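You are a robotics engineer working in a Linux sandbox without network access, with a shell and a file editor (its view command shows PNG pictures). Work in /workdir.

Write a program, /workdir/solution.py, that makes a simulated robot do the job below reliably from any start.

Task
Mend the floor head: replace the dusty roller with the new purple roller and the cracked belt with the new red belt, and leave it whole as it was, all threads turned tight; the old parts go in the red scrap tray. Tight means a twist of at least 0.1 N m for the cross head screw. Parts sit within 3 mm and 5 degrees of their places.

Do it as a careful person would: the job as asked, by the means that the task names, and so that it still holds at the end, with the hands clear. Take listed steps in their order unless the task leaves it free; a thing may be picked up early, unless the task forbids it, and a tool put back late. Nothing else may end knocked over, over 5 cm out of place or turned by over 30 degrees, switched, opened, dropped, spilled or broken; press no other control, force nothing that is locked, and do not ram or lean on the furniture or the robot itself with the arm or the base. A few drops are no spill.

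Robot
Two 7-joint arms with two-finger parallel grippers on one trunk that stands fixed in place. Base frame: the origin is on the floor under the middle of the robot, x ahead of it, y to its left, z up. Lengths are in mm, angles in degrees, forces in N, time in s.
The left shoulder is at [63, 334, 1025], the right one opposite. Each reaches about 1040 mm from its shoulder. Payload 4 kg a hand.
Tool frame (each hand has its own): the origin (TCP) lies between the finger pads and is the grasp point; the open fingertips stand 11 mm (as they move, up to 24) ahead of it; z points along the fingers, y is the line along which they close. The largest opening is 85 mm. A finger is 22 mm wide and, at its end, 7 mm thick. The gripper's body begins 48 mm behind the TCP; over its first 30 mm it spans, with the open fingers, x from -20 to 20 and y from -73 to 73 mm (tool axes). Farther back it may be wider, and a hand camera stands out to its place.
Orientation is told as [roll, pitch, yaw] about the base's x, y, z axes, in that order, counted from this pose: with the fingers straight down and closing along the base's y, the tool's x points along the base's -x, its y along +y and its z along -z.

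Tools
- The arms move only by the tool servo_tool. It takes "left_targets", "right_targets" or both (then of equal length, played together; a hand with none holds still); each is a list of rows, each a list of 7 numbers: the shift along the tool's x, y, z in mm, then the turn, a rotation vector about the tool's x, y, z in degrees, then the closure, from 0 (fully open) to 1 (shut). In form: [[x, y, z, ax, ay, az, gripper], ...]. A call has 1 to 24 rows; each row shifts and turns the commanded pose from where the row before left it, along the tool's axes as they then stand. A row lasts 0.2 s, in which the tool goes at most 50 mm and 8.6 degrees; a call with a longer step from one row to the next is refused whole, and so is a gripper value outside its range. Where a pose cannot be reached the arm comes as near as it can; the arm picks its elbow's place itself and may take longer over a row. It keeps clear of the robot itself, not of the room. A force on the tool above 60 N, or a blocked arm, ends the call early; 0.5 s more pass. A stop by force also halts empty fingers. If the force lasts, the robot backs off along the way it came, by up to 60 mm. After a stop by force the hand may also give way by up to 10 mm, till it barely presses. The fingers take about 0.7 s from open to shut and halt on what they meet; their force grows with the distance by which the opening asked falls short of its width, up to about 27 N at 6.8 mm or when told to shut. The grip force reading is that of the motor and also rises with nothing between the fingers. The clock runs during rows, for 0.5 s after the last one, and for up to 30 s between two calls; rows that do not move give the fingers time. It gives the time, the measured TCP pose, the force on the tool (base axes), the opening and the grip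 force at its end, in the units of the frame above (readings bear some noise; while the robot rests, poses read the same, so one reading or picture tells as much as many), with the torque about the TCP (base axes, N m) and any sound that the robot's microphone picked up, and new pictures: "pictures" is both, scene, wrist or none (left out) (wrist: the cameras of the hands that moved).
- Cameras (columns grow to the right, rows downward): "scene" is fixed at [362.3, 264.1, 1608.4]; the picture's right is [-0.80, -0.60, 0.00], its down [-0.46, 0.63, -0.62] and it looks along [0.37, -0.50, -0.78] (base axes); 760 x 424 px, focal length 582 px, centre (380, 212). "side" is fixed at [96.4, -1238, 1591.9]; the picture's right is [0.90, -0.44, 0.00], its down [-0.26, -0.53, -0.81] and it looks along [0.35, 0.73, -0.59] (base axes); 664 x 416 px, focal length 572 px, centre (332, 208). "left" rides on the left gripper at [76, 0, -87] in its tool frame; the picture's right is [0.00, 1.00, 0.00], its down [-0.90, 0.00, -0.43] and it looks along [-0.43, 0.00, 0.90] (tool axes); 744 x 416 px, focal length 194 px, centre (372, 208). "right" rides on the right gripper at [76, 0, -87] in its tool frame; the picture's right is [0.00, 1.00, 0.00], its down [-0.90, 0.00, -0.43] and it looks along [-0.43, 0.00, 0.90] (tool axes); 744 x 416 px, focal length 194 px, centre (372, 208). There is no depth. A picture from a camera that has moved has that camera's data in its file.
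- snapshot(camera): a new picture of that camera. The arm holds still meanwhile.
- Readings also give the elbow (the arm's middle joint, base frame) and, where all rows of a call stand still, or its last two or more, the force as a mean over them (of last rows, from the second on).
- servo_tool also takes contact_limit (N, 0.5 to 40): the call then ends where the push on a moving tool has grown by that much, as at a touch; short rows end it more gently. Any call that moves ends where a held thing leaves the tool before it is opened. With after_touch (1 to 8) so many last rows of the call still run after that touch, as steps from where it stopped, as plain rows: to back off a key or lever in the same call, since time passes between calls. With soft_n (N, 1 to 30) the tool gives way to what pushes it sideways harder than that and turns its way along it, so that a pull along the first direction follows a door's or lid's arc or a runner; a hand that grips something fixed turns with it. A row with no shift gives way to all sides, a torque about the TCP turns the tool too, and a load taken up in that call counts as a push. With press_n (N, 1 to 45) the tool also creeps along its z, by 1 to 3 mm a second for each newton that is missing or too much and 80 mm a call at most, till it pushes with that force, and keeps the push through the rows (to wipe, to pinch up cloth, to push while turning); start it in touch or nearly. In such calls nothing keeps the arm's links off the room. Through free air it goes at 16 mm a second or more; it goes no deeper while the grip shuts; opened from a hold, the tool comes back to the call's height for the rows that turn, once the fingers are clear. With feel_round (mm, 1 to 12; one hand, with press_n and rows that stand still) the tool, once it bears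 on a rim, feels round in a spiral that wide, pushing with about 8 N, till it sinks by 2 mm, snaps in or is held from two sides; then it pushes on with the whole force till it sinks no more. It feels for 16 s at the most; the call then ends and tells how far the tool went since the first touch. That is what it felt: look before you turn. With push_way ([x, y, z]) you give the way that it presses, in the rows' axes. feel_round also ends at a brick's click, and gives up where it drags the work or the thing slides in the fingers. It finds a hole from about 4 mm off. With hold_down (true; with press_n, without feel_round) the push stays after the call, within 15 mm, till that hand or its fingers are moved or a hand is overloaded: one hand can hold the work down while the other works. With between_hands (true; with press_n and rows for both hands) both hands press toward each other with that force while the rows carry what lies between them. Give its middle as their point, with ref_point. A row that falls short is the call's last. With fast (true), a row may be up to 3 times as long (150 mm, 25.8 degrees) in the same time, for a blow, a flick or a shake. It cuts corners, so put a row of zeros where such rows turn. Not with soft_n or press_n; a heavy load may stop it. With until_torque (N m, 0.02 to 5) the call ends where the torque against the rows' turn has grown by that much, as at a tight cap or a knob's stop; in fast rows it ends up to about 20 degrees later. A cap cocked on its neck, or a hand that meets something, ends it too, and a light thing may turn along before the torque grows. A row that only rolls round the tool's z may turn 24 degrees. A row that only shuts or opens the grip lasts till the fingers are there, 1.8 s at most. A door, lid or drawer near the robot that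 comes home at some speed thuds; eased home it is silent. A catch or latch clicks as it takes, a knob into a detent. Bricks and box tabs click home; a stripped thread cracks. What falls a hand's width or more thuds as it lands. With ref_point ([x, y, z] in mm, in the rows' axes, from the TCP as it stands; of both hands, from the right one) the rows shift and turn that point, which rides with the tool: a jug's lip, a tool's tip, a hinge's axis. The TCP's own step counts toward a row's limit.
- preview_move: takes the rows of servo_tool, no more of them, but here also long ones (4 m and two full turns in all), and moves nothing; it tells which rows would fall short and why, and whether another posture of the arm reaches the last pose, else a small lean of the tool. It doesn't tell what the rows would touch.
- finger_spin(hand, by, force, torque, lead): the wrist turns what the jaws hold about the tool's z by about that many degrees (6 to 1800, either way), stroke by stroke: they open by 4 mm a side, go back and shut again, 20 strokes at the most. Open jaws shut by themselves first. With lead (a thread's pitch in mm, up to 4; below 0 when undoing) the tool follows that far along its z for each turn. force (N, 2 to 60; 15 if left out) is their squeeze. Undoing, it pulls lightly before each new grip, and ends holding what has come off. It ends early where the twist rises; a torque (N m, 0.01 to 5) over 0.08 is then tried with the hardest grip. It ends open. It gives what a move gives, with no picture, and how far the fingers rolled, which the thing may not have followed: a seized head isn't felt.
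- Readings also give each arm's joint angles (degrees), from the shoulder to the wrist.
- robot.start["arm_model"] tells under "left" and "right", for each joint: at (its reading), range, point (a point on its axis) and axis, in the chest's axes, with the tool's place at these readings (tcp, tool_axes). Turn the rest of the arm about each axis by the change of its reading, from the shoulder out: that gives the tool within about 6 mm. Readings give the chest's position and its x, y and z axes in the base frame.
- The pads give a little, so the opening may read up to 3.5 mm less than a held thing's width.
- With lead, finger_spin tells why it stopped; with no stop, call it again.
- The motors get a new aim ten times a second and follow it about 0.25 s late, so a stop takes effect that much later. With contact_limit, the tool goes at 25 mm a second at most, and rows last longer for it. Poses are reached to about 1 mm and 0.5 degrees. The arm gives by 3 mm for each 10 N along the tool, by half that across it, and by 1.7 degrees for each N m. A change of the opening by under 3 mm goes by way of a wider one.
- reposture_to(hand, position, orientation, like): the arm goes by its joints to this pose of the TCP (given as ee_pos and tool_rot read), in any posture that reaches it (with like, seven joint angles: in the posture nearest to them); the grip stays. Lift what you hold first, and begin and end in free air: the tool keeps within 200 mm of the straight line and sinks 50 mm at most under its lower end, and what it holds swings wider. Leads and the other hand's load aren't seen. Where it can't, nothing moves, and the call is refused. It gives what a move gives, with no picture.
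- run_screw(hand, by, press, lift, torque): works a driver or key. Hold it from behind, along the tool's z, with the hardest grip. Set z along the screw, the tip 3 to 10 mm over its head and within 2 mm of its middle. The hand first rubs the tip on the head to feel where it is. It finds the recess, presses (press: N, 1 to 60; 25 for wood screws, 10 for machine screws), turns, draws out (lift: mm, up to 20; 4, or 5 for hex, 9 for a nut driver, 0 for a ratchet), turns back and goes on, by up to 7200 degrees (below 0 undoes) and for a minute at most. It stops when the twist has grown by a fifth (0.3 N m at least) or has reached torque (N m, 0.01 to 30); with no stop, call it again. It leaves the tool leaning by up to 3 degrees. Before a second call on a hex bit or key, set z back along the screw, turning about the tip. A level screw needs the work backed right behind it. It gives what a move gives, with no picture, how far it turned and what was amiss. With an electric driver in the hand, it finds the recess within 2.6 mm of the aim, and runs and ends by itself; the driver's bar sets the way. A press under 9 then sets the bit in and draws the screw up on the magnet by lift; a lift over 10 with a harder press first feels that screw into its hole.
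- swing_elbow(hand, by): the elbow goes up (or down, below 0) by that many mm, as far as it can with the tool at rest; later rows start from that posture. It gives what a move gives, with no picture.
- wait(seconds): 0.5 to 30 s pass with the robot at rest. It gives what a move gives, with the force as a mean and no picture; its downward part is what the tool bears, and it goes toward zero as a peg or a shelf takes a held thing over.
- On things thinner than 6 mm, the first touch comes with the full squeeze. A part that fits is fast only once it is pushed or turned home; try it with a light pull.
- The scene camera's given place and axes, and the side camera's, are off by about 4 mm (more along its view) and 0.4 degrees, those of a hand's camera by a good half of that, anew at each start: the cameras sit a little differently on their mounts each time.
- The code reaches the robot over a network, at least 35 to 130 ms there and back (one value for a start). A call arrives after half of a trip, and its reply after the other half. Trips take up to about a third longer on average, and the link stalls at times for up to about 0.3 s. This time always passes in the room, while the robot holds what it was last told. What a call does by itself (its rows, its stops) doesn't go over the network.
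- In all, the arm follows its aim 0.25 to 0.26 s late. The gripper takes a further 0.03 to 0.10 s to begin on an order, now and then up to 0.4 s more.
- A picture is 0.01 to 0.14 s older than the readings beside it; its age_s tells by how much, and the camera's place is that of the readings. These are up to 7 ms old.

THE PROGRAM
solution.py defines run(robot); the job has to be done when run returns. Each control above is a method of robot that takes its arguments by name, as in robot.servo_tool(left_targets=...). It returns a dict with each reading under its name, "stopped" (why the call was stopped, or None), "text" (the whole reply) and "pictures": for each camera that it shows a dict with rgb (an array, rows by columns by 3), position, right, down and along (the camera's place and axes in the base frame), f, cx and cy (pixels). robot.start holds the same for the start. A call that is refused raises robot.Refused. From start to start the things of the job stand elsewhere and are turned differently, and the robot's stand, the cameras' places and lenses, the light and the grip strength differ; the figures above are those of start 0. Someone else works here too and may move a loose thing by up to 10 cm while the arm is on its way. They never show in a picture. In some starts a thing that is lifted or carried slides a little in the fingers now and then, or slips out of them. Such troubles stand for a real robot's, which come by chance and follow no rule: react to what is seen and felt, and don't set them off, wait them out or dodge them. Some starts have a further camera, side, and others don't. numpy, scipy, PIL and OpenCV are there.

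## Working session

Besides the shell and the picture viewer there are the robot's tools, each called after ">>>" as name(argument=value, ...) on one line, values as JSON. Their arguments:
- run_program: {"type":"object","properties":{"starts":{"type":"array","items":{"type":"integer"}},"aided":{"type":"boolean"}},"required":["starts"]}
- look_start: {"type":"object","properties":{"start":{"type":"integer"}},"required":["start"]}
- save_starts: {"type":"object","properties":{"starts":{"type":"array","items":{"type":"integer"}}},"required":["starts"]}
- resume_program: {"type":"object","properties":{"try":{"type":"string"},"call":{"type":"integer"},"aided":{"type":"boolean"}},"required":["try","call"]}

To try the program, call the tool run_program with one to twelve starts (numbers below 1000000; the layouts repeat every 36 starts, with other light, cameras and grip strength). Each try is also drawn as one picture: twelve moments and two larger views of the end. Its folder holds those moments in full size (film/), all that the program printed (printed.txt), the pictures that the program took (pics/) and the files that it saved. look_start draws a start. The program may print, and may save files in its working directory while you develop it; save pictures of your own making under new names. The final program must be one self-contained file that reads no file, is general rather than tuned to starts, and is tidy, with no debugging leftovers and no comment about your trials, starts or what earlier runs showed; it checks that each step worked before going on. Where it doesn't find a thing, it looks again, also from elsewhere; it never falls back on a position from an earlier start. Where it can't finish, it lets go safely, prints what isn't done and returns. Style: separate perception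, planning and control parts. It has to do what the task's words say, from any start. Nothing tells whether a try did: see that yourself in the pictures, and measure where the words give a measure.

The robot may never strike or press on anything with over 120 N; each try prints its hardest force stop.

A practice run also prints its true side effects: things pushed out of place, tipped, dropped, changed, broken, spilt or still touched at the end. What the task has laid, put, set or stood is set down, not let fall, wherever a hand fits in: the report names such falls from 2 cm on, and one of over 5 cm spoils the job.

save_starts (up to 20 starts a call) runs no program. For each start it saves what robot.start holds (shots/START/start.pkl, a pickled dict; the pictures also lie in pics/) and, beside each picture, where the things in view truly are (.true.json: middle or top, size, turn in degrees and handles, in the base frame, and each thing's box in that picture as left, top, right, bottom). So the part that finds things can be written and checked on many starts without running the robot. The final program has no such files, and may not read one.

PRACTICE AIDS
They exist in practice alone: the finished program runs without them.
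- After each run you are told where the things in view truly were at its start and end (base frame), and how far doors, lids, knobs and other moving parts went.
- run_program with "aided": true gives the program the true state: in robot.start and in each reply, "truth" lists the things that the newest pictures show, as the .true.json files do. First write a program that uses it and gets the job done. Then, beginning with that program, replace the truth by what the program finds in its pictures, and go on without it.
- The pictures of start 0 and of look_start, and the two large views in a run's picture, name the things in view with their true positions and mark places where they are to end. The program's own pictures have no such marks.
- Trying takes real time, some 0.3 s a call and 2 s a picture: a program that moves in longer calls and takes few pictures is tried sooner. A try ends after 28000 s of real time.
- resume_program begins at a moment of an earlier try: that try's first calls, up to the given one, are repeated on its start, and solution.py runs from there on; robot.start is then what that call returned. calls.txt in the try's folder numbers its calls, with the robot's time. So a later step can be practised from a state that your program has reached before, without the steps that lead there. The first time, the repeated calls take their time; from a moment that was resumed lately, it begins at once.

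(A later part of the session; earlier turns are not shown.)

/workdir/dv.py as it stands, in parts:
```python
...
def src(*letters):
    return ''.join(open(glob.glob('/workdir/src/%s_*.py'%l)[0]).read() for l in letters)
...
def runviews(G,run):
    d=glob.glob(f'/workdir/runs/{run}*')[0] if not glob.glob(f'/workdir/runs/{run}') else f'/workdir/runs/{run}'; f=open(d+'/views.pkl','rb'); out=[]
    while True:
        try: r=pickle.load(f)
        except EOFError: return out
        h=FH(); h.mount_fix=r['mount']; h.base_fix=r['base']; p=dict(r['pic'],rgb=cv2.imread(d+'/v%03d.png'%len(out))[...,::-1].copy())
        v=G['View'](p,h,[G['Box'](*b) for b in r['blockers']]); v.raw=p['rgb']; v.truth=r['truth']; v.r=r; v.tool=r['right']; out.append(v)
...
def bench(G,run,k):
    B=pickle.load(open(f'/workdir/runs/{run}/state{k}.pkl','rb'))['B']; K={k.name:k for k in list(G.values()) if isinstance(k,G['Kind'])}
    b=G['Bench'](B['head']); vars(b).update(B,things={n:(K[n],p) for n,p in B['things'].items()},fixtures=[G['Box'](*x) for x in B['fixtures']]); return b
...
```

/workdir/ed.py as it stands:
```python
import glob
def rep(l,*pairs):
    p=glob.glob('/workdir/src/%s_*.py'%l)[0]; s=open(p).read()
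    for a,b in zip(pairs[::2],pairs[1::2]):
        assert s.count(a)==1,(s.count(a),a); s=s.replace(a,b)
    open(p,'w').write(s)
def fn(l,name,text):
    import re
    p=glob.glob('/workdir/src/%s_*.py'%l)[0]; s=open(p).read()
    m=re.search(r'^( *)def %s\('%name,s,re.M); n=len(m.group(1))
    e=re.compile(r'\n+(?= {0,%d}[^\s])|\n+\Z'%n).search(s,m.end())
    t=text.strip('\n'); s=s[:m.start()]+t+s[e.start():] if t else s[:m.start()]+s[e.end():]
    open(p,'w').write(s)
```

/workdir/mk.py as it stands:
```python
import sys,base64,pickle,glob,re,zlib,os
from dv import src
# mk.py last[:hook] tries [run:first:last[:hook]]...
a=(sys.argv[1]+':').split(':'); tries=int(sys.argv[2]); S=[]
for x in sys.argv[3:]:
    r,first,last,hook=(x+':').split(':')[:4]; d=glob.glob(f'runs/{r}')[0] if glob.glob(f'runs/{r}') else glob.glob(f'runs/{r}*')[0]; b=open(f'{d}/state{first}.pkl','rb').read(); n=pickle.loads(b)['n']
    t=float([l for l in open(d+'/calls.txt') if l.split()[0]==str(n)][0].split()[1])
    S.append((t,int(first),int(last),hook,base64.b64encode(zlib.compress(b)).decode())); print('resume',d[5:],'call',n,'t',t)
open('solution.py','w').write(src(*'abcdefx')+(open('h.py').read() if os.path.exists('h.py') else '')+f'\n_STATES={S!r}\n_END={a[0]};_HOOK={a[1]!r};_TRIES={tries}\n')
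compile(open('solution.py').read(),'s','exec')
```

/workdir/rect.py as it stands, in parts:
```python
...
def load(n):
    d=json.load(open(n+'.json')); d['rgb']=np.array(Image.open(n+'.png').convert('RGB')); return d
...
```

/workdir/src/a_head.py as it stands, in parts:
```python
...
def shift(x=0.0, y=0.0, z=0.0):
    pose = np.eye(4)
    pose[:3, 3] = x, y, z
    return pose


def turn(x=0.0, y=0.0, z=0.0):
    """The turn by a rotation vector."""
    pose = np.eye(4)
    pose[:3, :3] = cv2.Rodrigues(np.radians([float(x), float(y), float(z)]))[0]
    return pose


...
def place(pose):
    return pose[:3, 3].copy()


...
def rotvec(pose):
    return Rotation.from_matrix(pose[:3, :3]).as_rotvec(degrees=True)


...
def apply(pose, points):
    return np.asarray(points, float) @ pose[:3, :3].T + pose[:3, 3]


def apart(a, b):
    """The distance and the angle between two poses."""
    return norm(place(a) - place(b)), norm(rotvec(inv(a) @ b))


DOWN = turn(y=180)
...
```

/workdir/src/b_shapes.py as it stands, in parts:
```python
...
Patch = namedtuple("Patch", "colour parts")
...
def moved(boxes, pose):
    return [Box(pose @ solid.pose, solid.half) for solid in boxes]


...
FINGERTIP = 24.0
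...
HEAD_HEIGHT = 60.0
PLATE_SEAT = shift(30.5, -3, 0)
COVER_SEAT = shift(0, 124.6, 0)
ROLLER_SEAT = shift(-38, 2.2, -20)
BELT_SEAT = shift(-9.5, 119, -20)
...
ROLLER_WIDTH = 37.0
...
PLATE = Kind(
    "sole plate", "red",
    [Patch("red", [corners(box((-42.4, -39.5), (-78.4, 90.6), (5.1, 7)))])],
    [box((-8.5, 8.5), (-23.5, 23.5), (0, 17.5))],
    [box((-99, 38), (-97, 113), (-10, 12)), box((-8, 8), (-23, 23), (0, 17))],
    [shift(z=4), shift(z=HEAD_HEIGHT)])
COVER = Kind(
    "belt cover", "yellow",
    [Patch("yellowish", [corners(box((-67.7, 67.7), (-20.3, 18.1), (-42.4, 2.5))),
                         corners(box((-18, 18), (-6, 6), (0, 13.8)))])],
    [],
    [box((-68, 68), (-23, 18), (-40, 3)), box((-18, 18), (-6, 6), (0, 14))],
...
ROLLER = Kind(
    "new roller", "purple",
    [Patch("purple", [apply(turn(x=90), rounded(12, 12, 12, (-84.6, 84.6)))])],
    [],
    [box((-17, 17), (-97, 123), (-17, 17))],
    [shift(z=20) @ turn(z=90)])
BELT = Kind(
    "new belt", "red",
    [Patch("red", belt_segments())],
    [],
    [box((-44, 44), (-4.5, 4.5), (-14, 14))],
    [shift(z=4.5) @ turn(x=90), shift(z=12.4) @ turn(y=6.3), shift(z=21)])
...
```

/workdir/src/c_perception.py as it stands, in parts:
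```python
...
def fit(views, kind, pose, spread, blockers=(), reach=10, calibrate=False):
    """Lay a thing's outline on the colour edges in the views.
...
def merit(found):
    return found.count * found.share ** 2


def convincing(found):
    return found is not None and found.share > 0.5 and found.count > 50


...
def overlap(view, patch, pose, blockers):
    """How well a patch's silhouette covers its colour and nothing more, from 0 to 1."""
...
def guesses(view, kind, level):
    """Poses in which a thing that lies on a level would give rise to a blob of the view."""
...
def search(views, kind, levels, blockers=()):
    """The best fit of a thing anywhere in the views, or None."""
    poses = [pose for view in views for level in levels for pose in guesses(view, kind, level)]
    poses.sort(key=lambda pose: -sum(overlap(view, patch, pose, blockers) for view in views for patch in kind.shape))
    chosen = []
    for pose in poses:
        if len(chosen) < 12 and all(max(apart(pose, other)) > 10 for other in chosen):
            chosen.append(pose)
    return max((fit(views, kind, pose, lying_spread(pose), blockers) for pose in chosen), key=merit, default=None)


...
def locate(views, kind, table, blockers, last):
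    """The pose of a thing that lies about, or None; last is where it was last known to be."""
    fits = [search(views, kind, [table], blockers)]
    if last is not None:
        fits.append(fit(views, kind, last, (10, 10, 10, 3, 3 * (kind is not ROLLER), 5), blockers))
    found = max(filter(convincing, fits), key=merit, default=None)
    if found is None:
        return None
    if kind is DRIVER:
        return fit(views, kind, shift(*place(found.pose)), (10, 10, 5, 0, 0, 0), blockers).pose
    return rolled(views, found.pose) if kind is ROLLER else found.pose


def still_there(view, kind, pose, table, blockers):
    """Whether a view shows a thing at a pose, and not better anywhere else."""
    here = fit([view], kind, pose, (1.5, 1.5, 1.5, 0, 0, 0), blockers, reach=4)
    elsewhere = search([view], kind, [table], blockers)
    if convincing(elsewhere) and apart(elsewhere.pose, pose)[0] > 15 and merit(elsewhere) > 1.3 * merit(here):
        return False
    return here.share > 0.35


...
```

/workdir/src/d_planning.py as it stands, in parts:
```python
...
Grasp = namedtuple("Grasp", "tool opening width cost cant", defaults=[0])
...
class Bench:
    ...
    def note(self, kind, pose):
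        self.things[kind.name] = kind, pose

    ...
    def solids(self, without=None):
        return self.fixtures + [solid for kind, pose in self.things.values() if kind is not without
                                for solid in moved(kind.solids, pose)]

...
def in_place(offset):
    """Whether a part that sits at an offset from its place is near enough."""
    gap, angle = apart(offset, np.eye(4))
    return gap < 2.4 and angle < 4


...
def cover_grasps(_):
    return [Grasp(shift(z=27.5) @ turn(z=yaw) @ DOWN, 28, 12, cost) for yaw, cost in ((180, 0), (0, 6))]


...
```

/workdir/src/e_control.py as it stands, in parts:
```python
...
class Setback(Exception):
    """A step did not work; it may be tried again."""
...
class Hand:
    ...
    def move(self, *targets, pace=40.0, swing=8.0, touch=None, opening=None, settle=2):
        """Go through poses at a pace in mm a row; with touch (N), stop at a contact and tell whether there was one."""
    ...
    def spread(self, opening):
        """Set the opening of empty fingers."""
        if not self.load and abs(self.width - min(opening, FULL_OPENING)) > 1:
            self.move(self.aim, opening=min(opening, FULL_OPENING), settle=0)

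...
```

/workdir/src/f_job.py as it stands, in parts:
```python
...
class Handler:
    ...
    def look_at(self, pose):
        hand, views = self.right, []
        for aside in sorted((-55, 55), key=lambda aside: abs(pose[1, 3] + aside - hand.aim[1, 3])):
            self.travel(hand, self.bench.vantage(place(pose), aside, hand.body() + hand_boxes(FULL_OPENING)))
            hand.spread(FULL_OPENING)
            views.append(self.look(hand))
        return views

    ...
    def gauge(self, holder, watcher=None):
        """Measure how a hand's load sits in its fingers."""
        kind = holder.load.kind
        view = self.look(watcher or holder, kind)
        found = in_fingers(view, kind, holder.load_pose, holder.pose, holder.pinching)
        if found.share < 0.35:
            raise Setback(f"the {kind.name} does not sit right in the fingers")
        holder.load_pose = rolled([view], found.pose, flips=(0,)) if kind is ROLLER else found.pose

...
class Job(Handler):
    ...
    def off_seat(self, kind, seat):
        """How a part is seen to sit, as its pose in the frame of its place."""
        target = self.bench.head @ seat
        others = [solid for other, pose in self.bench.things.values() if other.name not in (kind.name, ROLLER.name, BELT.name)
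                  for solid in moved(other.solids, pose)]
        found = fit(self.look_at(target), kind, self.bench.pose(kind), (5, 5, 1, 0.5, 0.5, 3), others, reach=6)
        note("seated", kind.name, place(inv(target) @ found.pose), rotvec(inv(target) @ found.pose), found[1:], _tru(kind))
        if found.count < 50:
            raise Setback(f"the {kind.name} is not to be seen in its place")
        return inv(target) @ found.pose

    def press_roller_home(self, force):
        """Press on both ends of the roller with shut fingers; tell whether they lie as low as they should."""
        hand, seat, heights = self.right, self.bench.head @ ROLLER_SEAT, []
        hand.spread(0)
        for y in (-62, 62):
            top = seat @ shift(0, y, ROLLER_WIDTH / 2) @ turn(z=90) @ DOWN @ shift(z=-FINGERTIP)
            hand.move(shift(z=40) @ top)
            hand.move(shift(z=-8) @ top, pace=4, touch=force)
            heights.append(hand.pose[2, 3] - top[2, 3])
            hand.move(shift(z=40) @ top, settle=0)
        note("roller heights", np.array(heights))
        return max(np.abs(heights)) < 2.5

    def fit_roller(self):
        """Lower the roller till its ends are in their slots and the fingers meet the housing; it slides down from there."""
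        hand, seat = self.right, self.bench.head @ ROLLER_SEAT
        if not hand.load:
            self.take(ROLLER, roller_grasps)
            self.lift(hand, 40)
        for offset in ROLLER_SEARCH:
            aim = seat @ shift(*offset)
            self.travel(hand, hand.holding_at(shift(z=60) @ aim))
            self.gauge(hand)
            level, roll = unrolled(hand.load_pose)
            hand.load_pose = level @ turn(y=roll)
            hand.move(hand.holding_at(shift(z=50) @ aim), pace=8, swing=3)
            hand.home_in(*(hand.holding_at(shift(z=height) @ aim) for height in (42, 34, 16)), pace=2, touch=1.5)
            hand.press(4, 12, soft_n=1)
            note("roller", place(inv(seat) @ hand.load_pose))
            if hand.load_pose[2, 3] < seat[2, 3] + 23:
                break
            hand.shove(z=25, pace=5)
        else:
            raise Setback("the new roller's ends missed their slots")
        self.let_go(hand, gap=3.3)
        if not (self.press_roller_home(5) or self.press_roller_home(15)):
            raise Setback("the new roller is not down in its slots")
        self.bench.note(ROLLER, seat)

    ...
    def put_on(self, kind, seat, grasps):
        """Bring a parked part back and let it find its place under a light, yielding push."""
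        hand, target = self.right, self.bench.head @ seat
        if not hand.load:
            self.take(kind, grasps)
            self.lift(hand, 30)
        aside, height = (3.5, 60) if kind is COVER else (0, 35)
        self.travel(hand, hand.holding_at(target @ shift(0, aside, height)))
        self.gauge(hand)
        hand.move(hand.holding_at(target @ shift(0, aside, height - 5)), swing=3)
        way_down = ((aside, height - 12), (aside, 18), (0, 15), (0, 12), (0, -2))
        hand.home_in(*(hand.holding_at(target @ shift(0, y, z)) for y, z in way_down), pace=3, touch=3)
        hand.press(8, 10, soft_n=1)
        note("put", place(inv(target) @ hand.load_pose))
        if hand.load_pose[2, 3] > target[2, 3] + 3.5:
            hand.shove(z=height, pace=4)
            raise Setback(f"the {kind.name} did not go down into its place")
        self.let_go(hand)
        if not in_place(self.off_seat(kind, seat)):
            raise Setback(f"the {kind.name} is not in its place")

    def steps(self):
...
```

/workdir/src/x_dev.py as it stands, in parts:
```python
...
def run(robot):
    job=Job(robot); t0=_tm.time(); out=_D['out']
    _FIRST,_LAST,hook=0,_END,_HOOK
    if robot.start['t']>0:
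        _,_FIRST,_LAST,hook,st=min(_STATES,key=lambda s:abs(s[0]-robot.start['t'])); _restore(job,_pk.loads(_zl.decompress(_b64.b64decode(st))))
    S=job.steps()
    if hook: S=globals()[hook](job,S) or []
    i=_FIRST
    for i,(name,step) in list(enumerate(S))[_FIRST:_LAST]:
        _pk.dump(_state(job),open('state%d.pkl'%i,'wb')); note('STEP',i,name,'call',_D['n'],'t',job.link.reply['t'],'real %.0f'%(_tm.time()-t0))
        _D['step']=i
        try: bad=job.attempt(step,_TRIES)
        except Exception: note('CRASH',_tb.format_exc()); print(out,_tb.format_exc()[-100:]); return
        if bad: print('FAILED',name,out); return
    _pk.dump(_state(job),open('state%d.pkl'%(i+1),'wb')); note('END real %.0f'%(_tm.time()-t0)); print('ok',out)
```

View /workdir/pics/m.png

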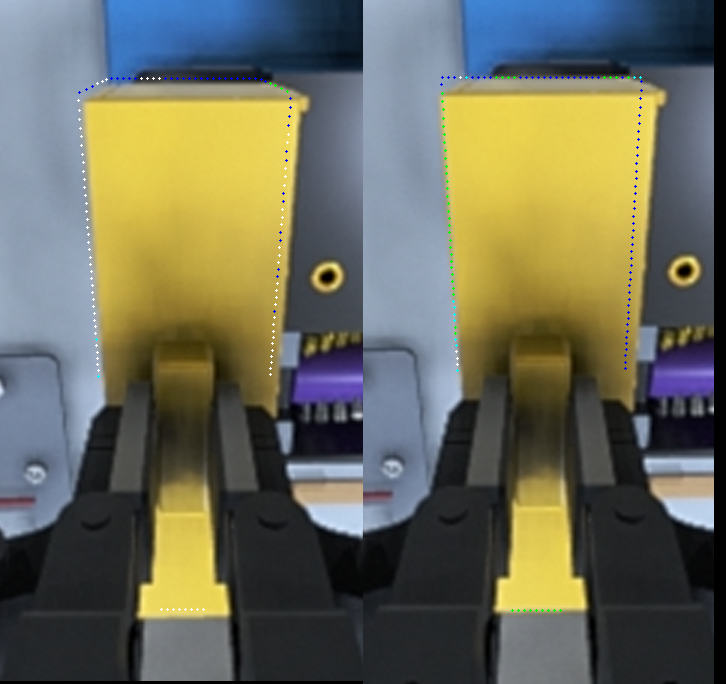

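View /workdir/runs/046_start26/film.png

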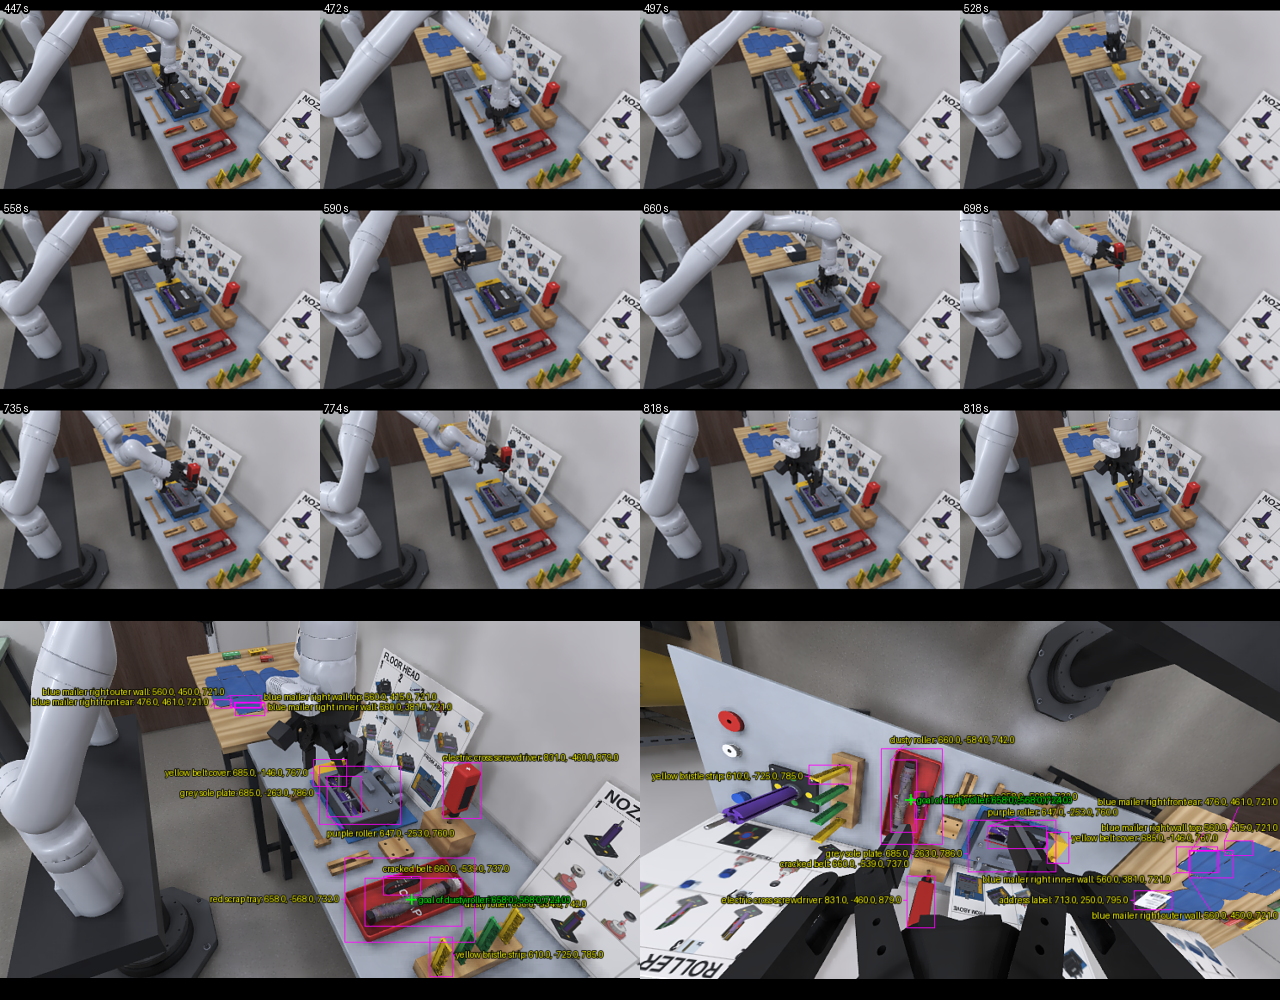

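```bash
cd /workdir; cat > x.py <<'E'
from ed import *
rep('b','[shift(z=4), shift(z=HEAD_HEIGHT)]','[shift(z=6) @ turn(y=-3.6), shift(z=HEAD_HEIGHT)]')
fn('c','search','''
def search(views, kind, levels, blockers=(), last=None):
    """The best fit of a thing anywhere in the views, or None.

    The plate and the cover look alike from both ends, so they are taken to face about as they last did.
    """
    poses = [pose for view in views for level in levels for pose in guesses(view, kind, level)]
    if last is not None and (kind is PLATE or kind is COVER):
        poses = [pose for pose in poses if pose[:3, 0] @ last[:3, 0] > 0]
    poses.sort(key=lambda pose: -sum(overlap(view, patch, pose, blockers) for view in views for patch in kind.shape))
    chosen = []
    for pose in poses:
        if len(chosen) < 12 and all(max(apart(pose, other)) > 10 for other in chosen):
            chosen.append(pose)
    fits = (fit(views, kind, pose, lying_spread(kind, pose), blockers) for pose in chosen)
    return max(fits, key=merit, default=None)
''')
fn('c','lying_spread','''
def lying_spread(kind, pose):
    """The freedoms of a thing that lies on a level, in its own axes. The plate's thin stripe cannot tell its height."""
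    upright = np.abs(pose[2, :3]) > 0.7
    return [*np.where(upright, 0 if kind is PLATE else 5, 20), *np.where(upright, 10, 0.02)]
''')
rep('c','''    fits = [search(views, kind, [table], blockers)]
    if last is not None:''','''    fits = [search(views, kind, [table], blockers, last)]
    if last is not None and kind is not PLATE:''','search([view], kind, [table], blockers)','search([view], kind, [table], blockers, pose)')
fn('c','in_fingers','''
def in_fingers(view, holder):
    """The fit of a held thing. It may have slid and swung between the pads; a pinched one may also sit askew."""
    kind, pads = holder.load.kind, holder.pose @ shift(z=FINGERTIP - 6)
    grip = inv(pads) @ holder.load_pose
    held = kind._replace(shape=[Patch(colour, [apply(grip, part) for part in parts]) for colour, parts in kind.shape],
                         screens=moved(kind.screens, grip))
    sideways, askew = float(view.hand is holder and kind is not PLATE), 3 * holder.pinching
    starts = ((0, 0), (-30, 0), (-12, 0), (12, 0), (30, 0), (0, -20), (0, -8), (0, 8), (0, 20))
    fits = [fit([view], held, pads @ shift(x=slide) @ turn(y=swing), (6, sideways, 3, askew, 5, askew))
            for slide, swing in starts]
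    best = max(fits, key=lambda found: merit(found) * (1.15 if found is fits[0] else 1))
    return best._replace(pose=best.pose @ grip)
''')
rep('f','in_fingers(view, kind, holder.load_pose, holder.pose, holder.pinching)','in_fingers(view, holder)')
rep('d','Grasp(shift(z=27.5) @','Grasp(shift(0, 0.5, 27.5) @')
fn('f','press_roller_home','''
    def press_home(self, kind, seat, spots):
        """Press on spots of a part with shut fingers and check that they lie as low as they should."""
        hand, target = self.right, self.bench.head @ seat
        hand.spread(0)
        for force in (5, 15):
            heights = []
            for spot in spots:
                top = target @ shift(*spot) @ turn(z=90) @ DOWN @ shift(z=-FINGERTIP)
                hand.move(shift(z=40) @ top)
                hand.move(shift(z=-8) @ top, pace=4, touch=force)
                heights.append(hand.pose[2, 3] - top[2, 3])
                hand.move(shift(z=40) @ top, settle=0)
            note("press heights", kind.name, np.array(heights))
            if max(np.abs(heights)) < 2.5:
                return
        raise Setback(f"the {kind.name} is not down in its place")
''')
rep('f','''        if not (self.press_roller_home(5) or self.press_roller_home(15)):
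            raise Setback("the new roller is not down in its slots")
''','''        self.press_home(ROLLER, ROLLER_SEAT, [(0, y, ROLLER_WIDTH / 2) for y in (-62, 62)])
''','target[2, 3] + 3.5','target[2, 3] + 6',
'''        if not in_place(self.off_seat(kind, seat)):
            raise Setback(f"the {kind.name} is not in its place")
''','''        self.press_home(kind, seat, [(x, 0, 2.5) if kind is COVER else (0, x, 5) for x in (-50, 50)])
        if not in_place(self.off_seat(kind, seat)):
            raise Setback(f"the {kind.name} is not in its place")
        self.bench.note(kind, target)
''','(5, 5, 1, 0.5, 0.5, 3), others','(5, 5, 0, 0, 0, 3), others',
'''        found = fit(self.look_at(target), kind, self.bench.pose(kind), ''','''        found = fit(self.look_at(target), kind, target, ''',
'''        if found.count < 50:
''','''        if not convincing(found):
''','others, reach=6)','others)')
E
python x.py; cat > x.py <<'E'
from dv import *
G={}; exec(src(*'abcd'),G); globals().update({k:v for k,v in G.items() if k not in('plan','bench')})
V=runviews(G,'046_start26'); b=bench(G,'046_start26',10)
from collections import namedtuple
for i,K in ((9,COVER),(21,PLATE)):
    v=V[i]; h=v.hand; h.pose=v.tool; h.load_pose=v.tool@v.r['grip']; h.pinching=False; h.load=namedtuple('L','kind')(K)
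    f=in_fingers(v,h); d=inv(h.load_pose)@f.pose; print(place(d),rotvec(d),f[1:])
for i in (12,15,18):
    p=locate(V[i:i+2],PLATE,b.table,b.solids(PLATE),b.pose(PLATE)); print(apply(p,(-30.5,8,6)),rotvec(p),[t['centre'] for t in V[i].truth if 'sole' in t['name']], still_there(V[i+2],PLATE,p,b.table,b.solids(PLATE)))
for i,K,S in ((4,BELT,BELT_SEAT),(10,COVER,COVER_SEAT),(22,PLATE,PLATE_SEAT)):
    T=b.head@S; f=fit(V[i:i+2],K,T,(5,5,0,0,0,3)); print(place(inv(T)@f.pose),rotvec(inv(T)@f.pose),f[1:])
E
python x.py; python mk.py 14 5
```

```text
[-1.55 -1.39  2.06] [-0.   -0.83  0.  ] (0.7899159663865546, 94)
[-0.   -0.79 -4.71] [ 0.26 -0.   -0.  ] (0.9910714285714286, 111)
[563.62  19.14 729.51] [ 0.01 -3.6   0.79] [[565.0, 20.0, 730.0]] True
[560.17  18.62 729.56] [ 0.02 -3.6   0.51] [[561.0, 19.0, 730.0]] True
[570.07  17.79 729.52] [-0.   -3.6   0.28] [[571.0, 19.0, 730.0]] True
[0.07 0.15 0.  ] [ 0.   -0.    0.44] (0.696969696969697, 184)
[-0.47 -0.73  0.  ] [ 0.   -0.   -0.09] (0.7967289719626168, 341)
[-0.03  0.09 -0.  ] [ 0.   -0.    0.19] (0.9960079840319361, 499)
```

```bash
cd /workdir; cat > x.py <<'E'
from ed import *
rep('d','Grasp(shift(0, 0.5, 27.5) @','Grasp(shift(z=27.5) @')
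rep('c','''    return best._replace(pose=best.pose @ grip)
''','''    centred = shift(y=0 if holder.pinching else -(inv(pads) @ best.pose)[1, 3])
    return best._replace(pose=best.pose @ centred @ grip)
''')
s=open('src/x_dev.py').read()
s=s.replace("m[4:40]","m[4:34]").replace("print('FAILED',name,out)","print('FAILED',out[-2:])").replace("print('ok',out)","print('ok',len(out))")
open('src/x_dev.py','w').write(s)
E
python x.py; python mk.py 14 4; cat > sm.sh <<'E'
#!/bin/bash
# summary of runs
for d in runs/$1*; do echo -n "== ${d#runs/}: "; awk '/^STEP/{s=$2} $1+0>0{n=$1+0} /^(SETB|CRASH|REFUSED)/{print "#" s "@" n, $0} /^END/{print}' $d/log.txt | sed -E 's/SETBACK (the )?//' | cut -c1-70 | tr '\n' ';'; echo; done
E
```

```text
(no output)
```

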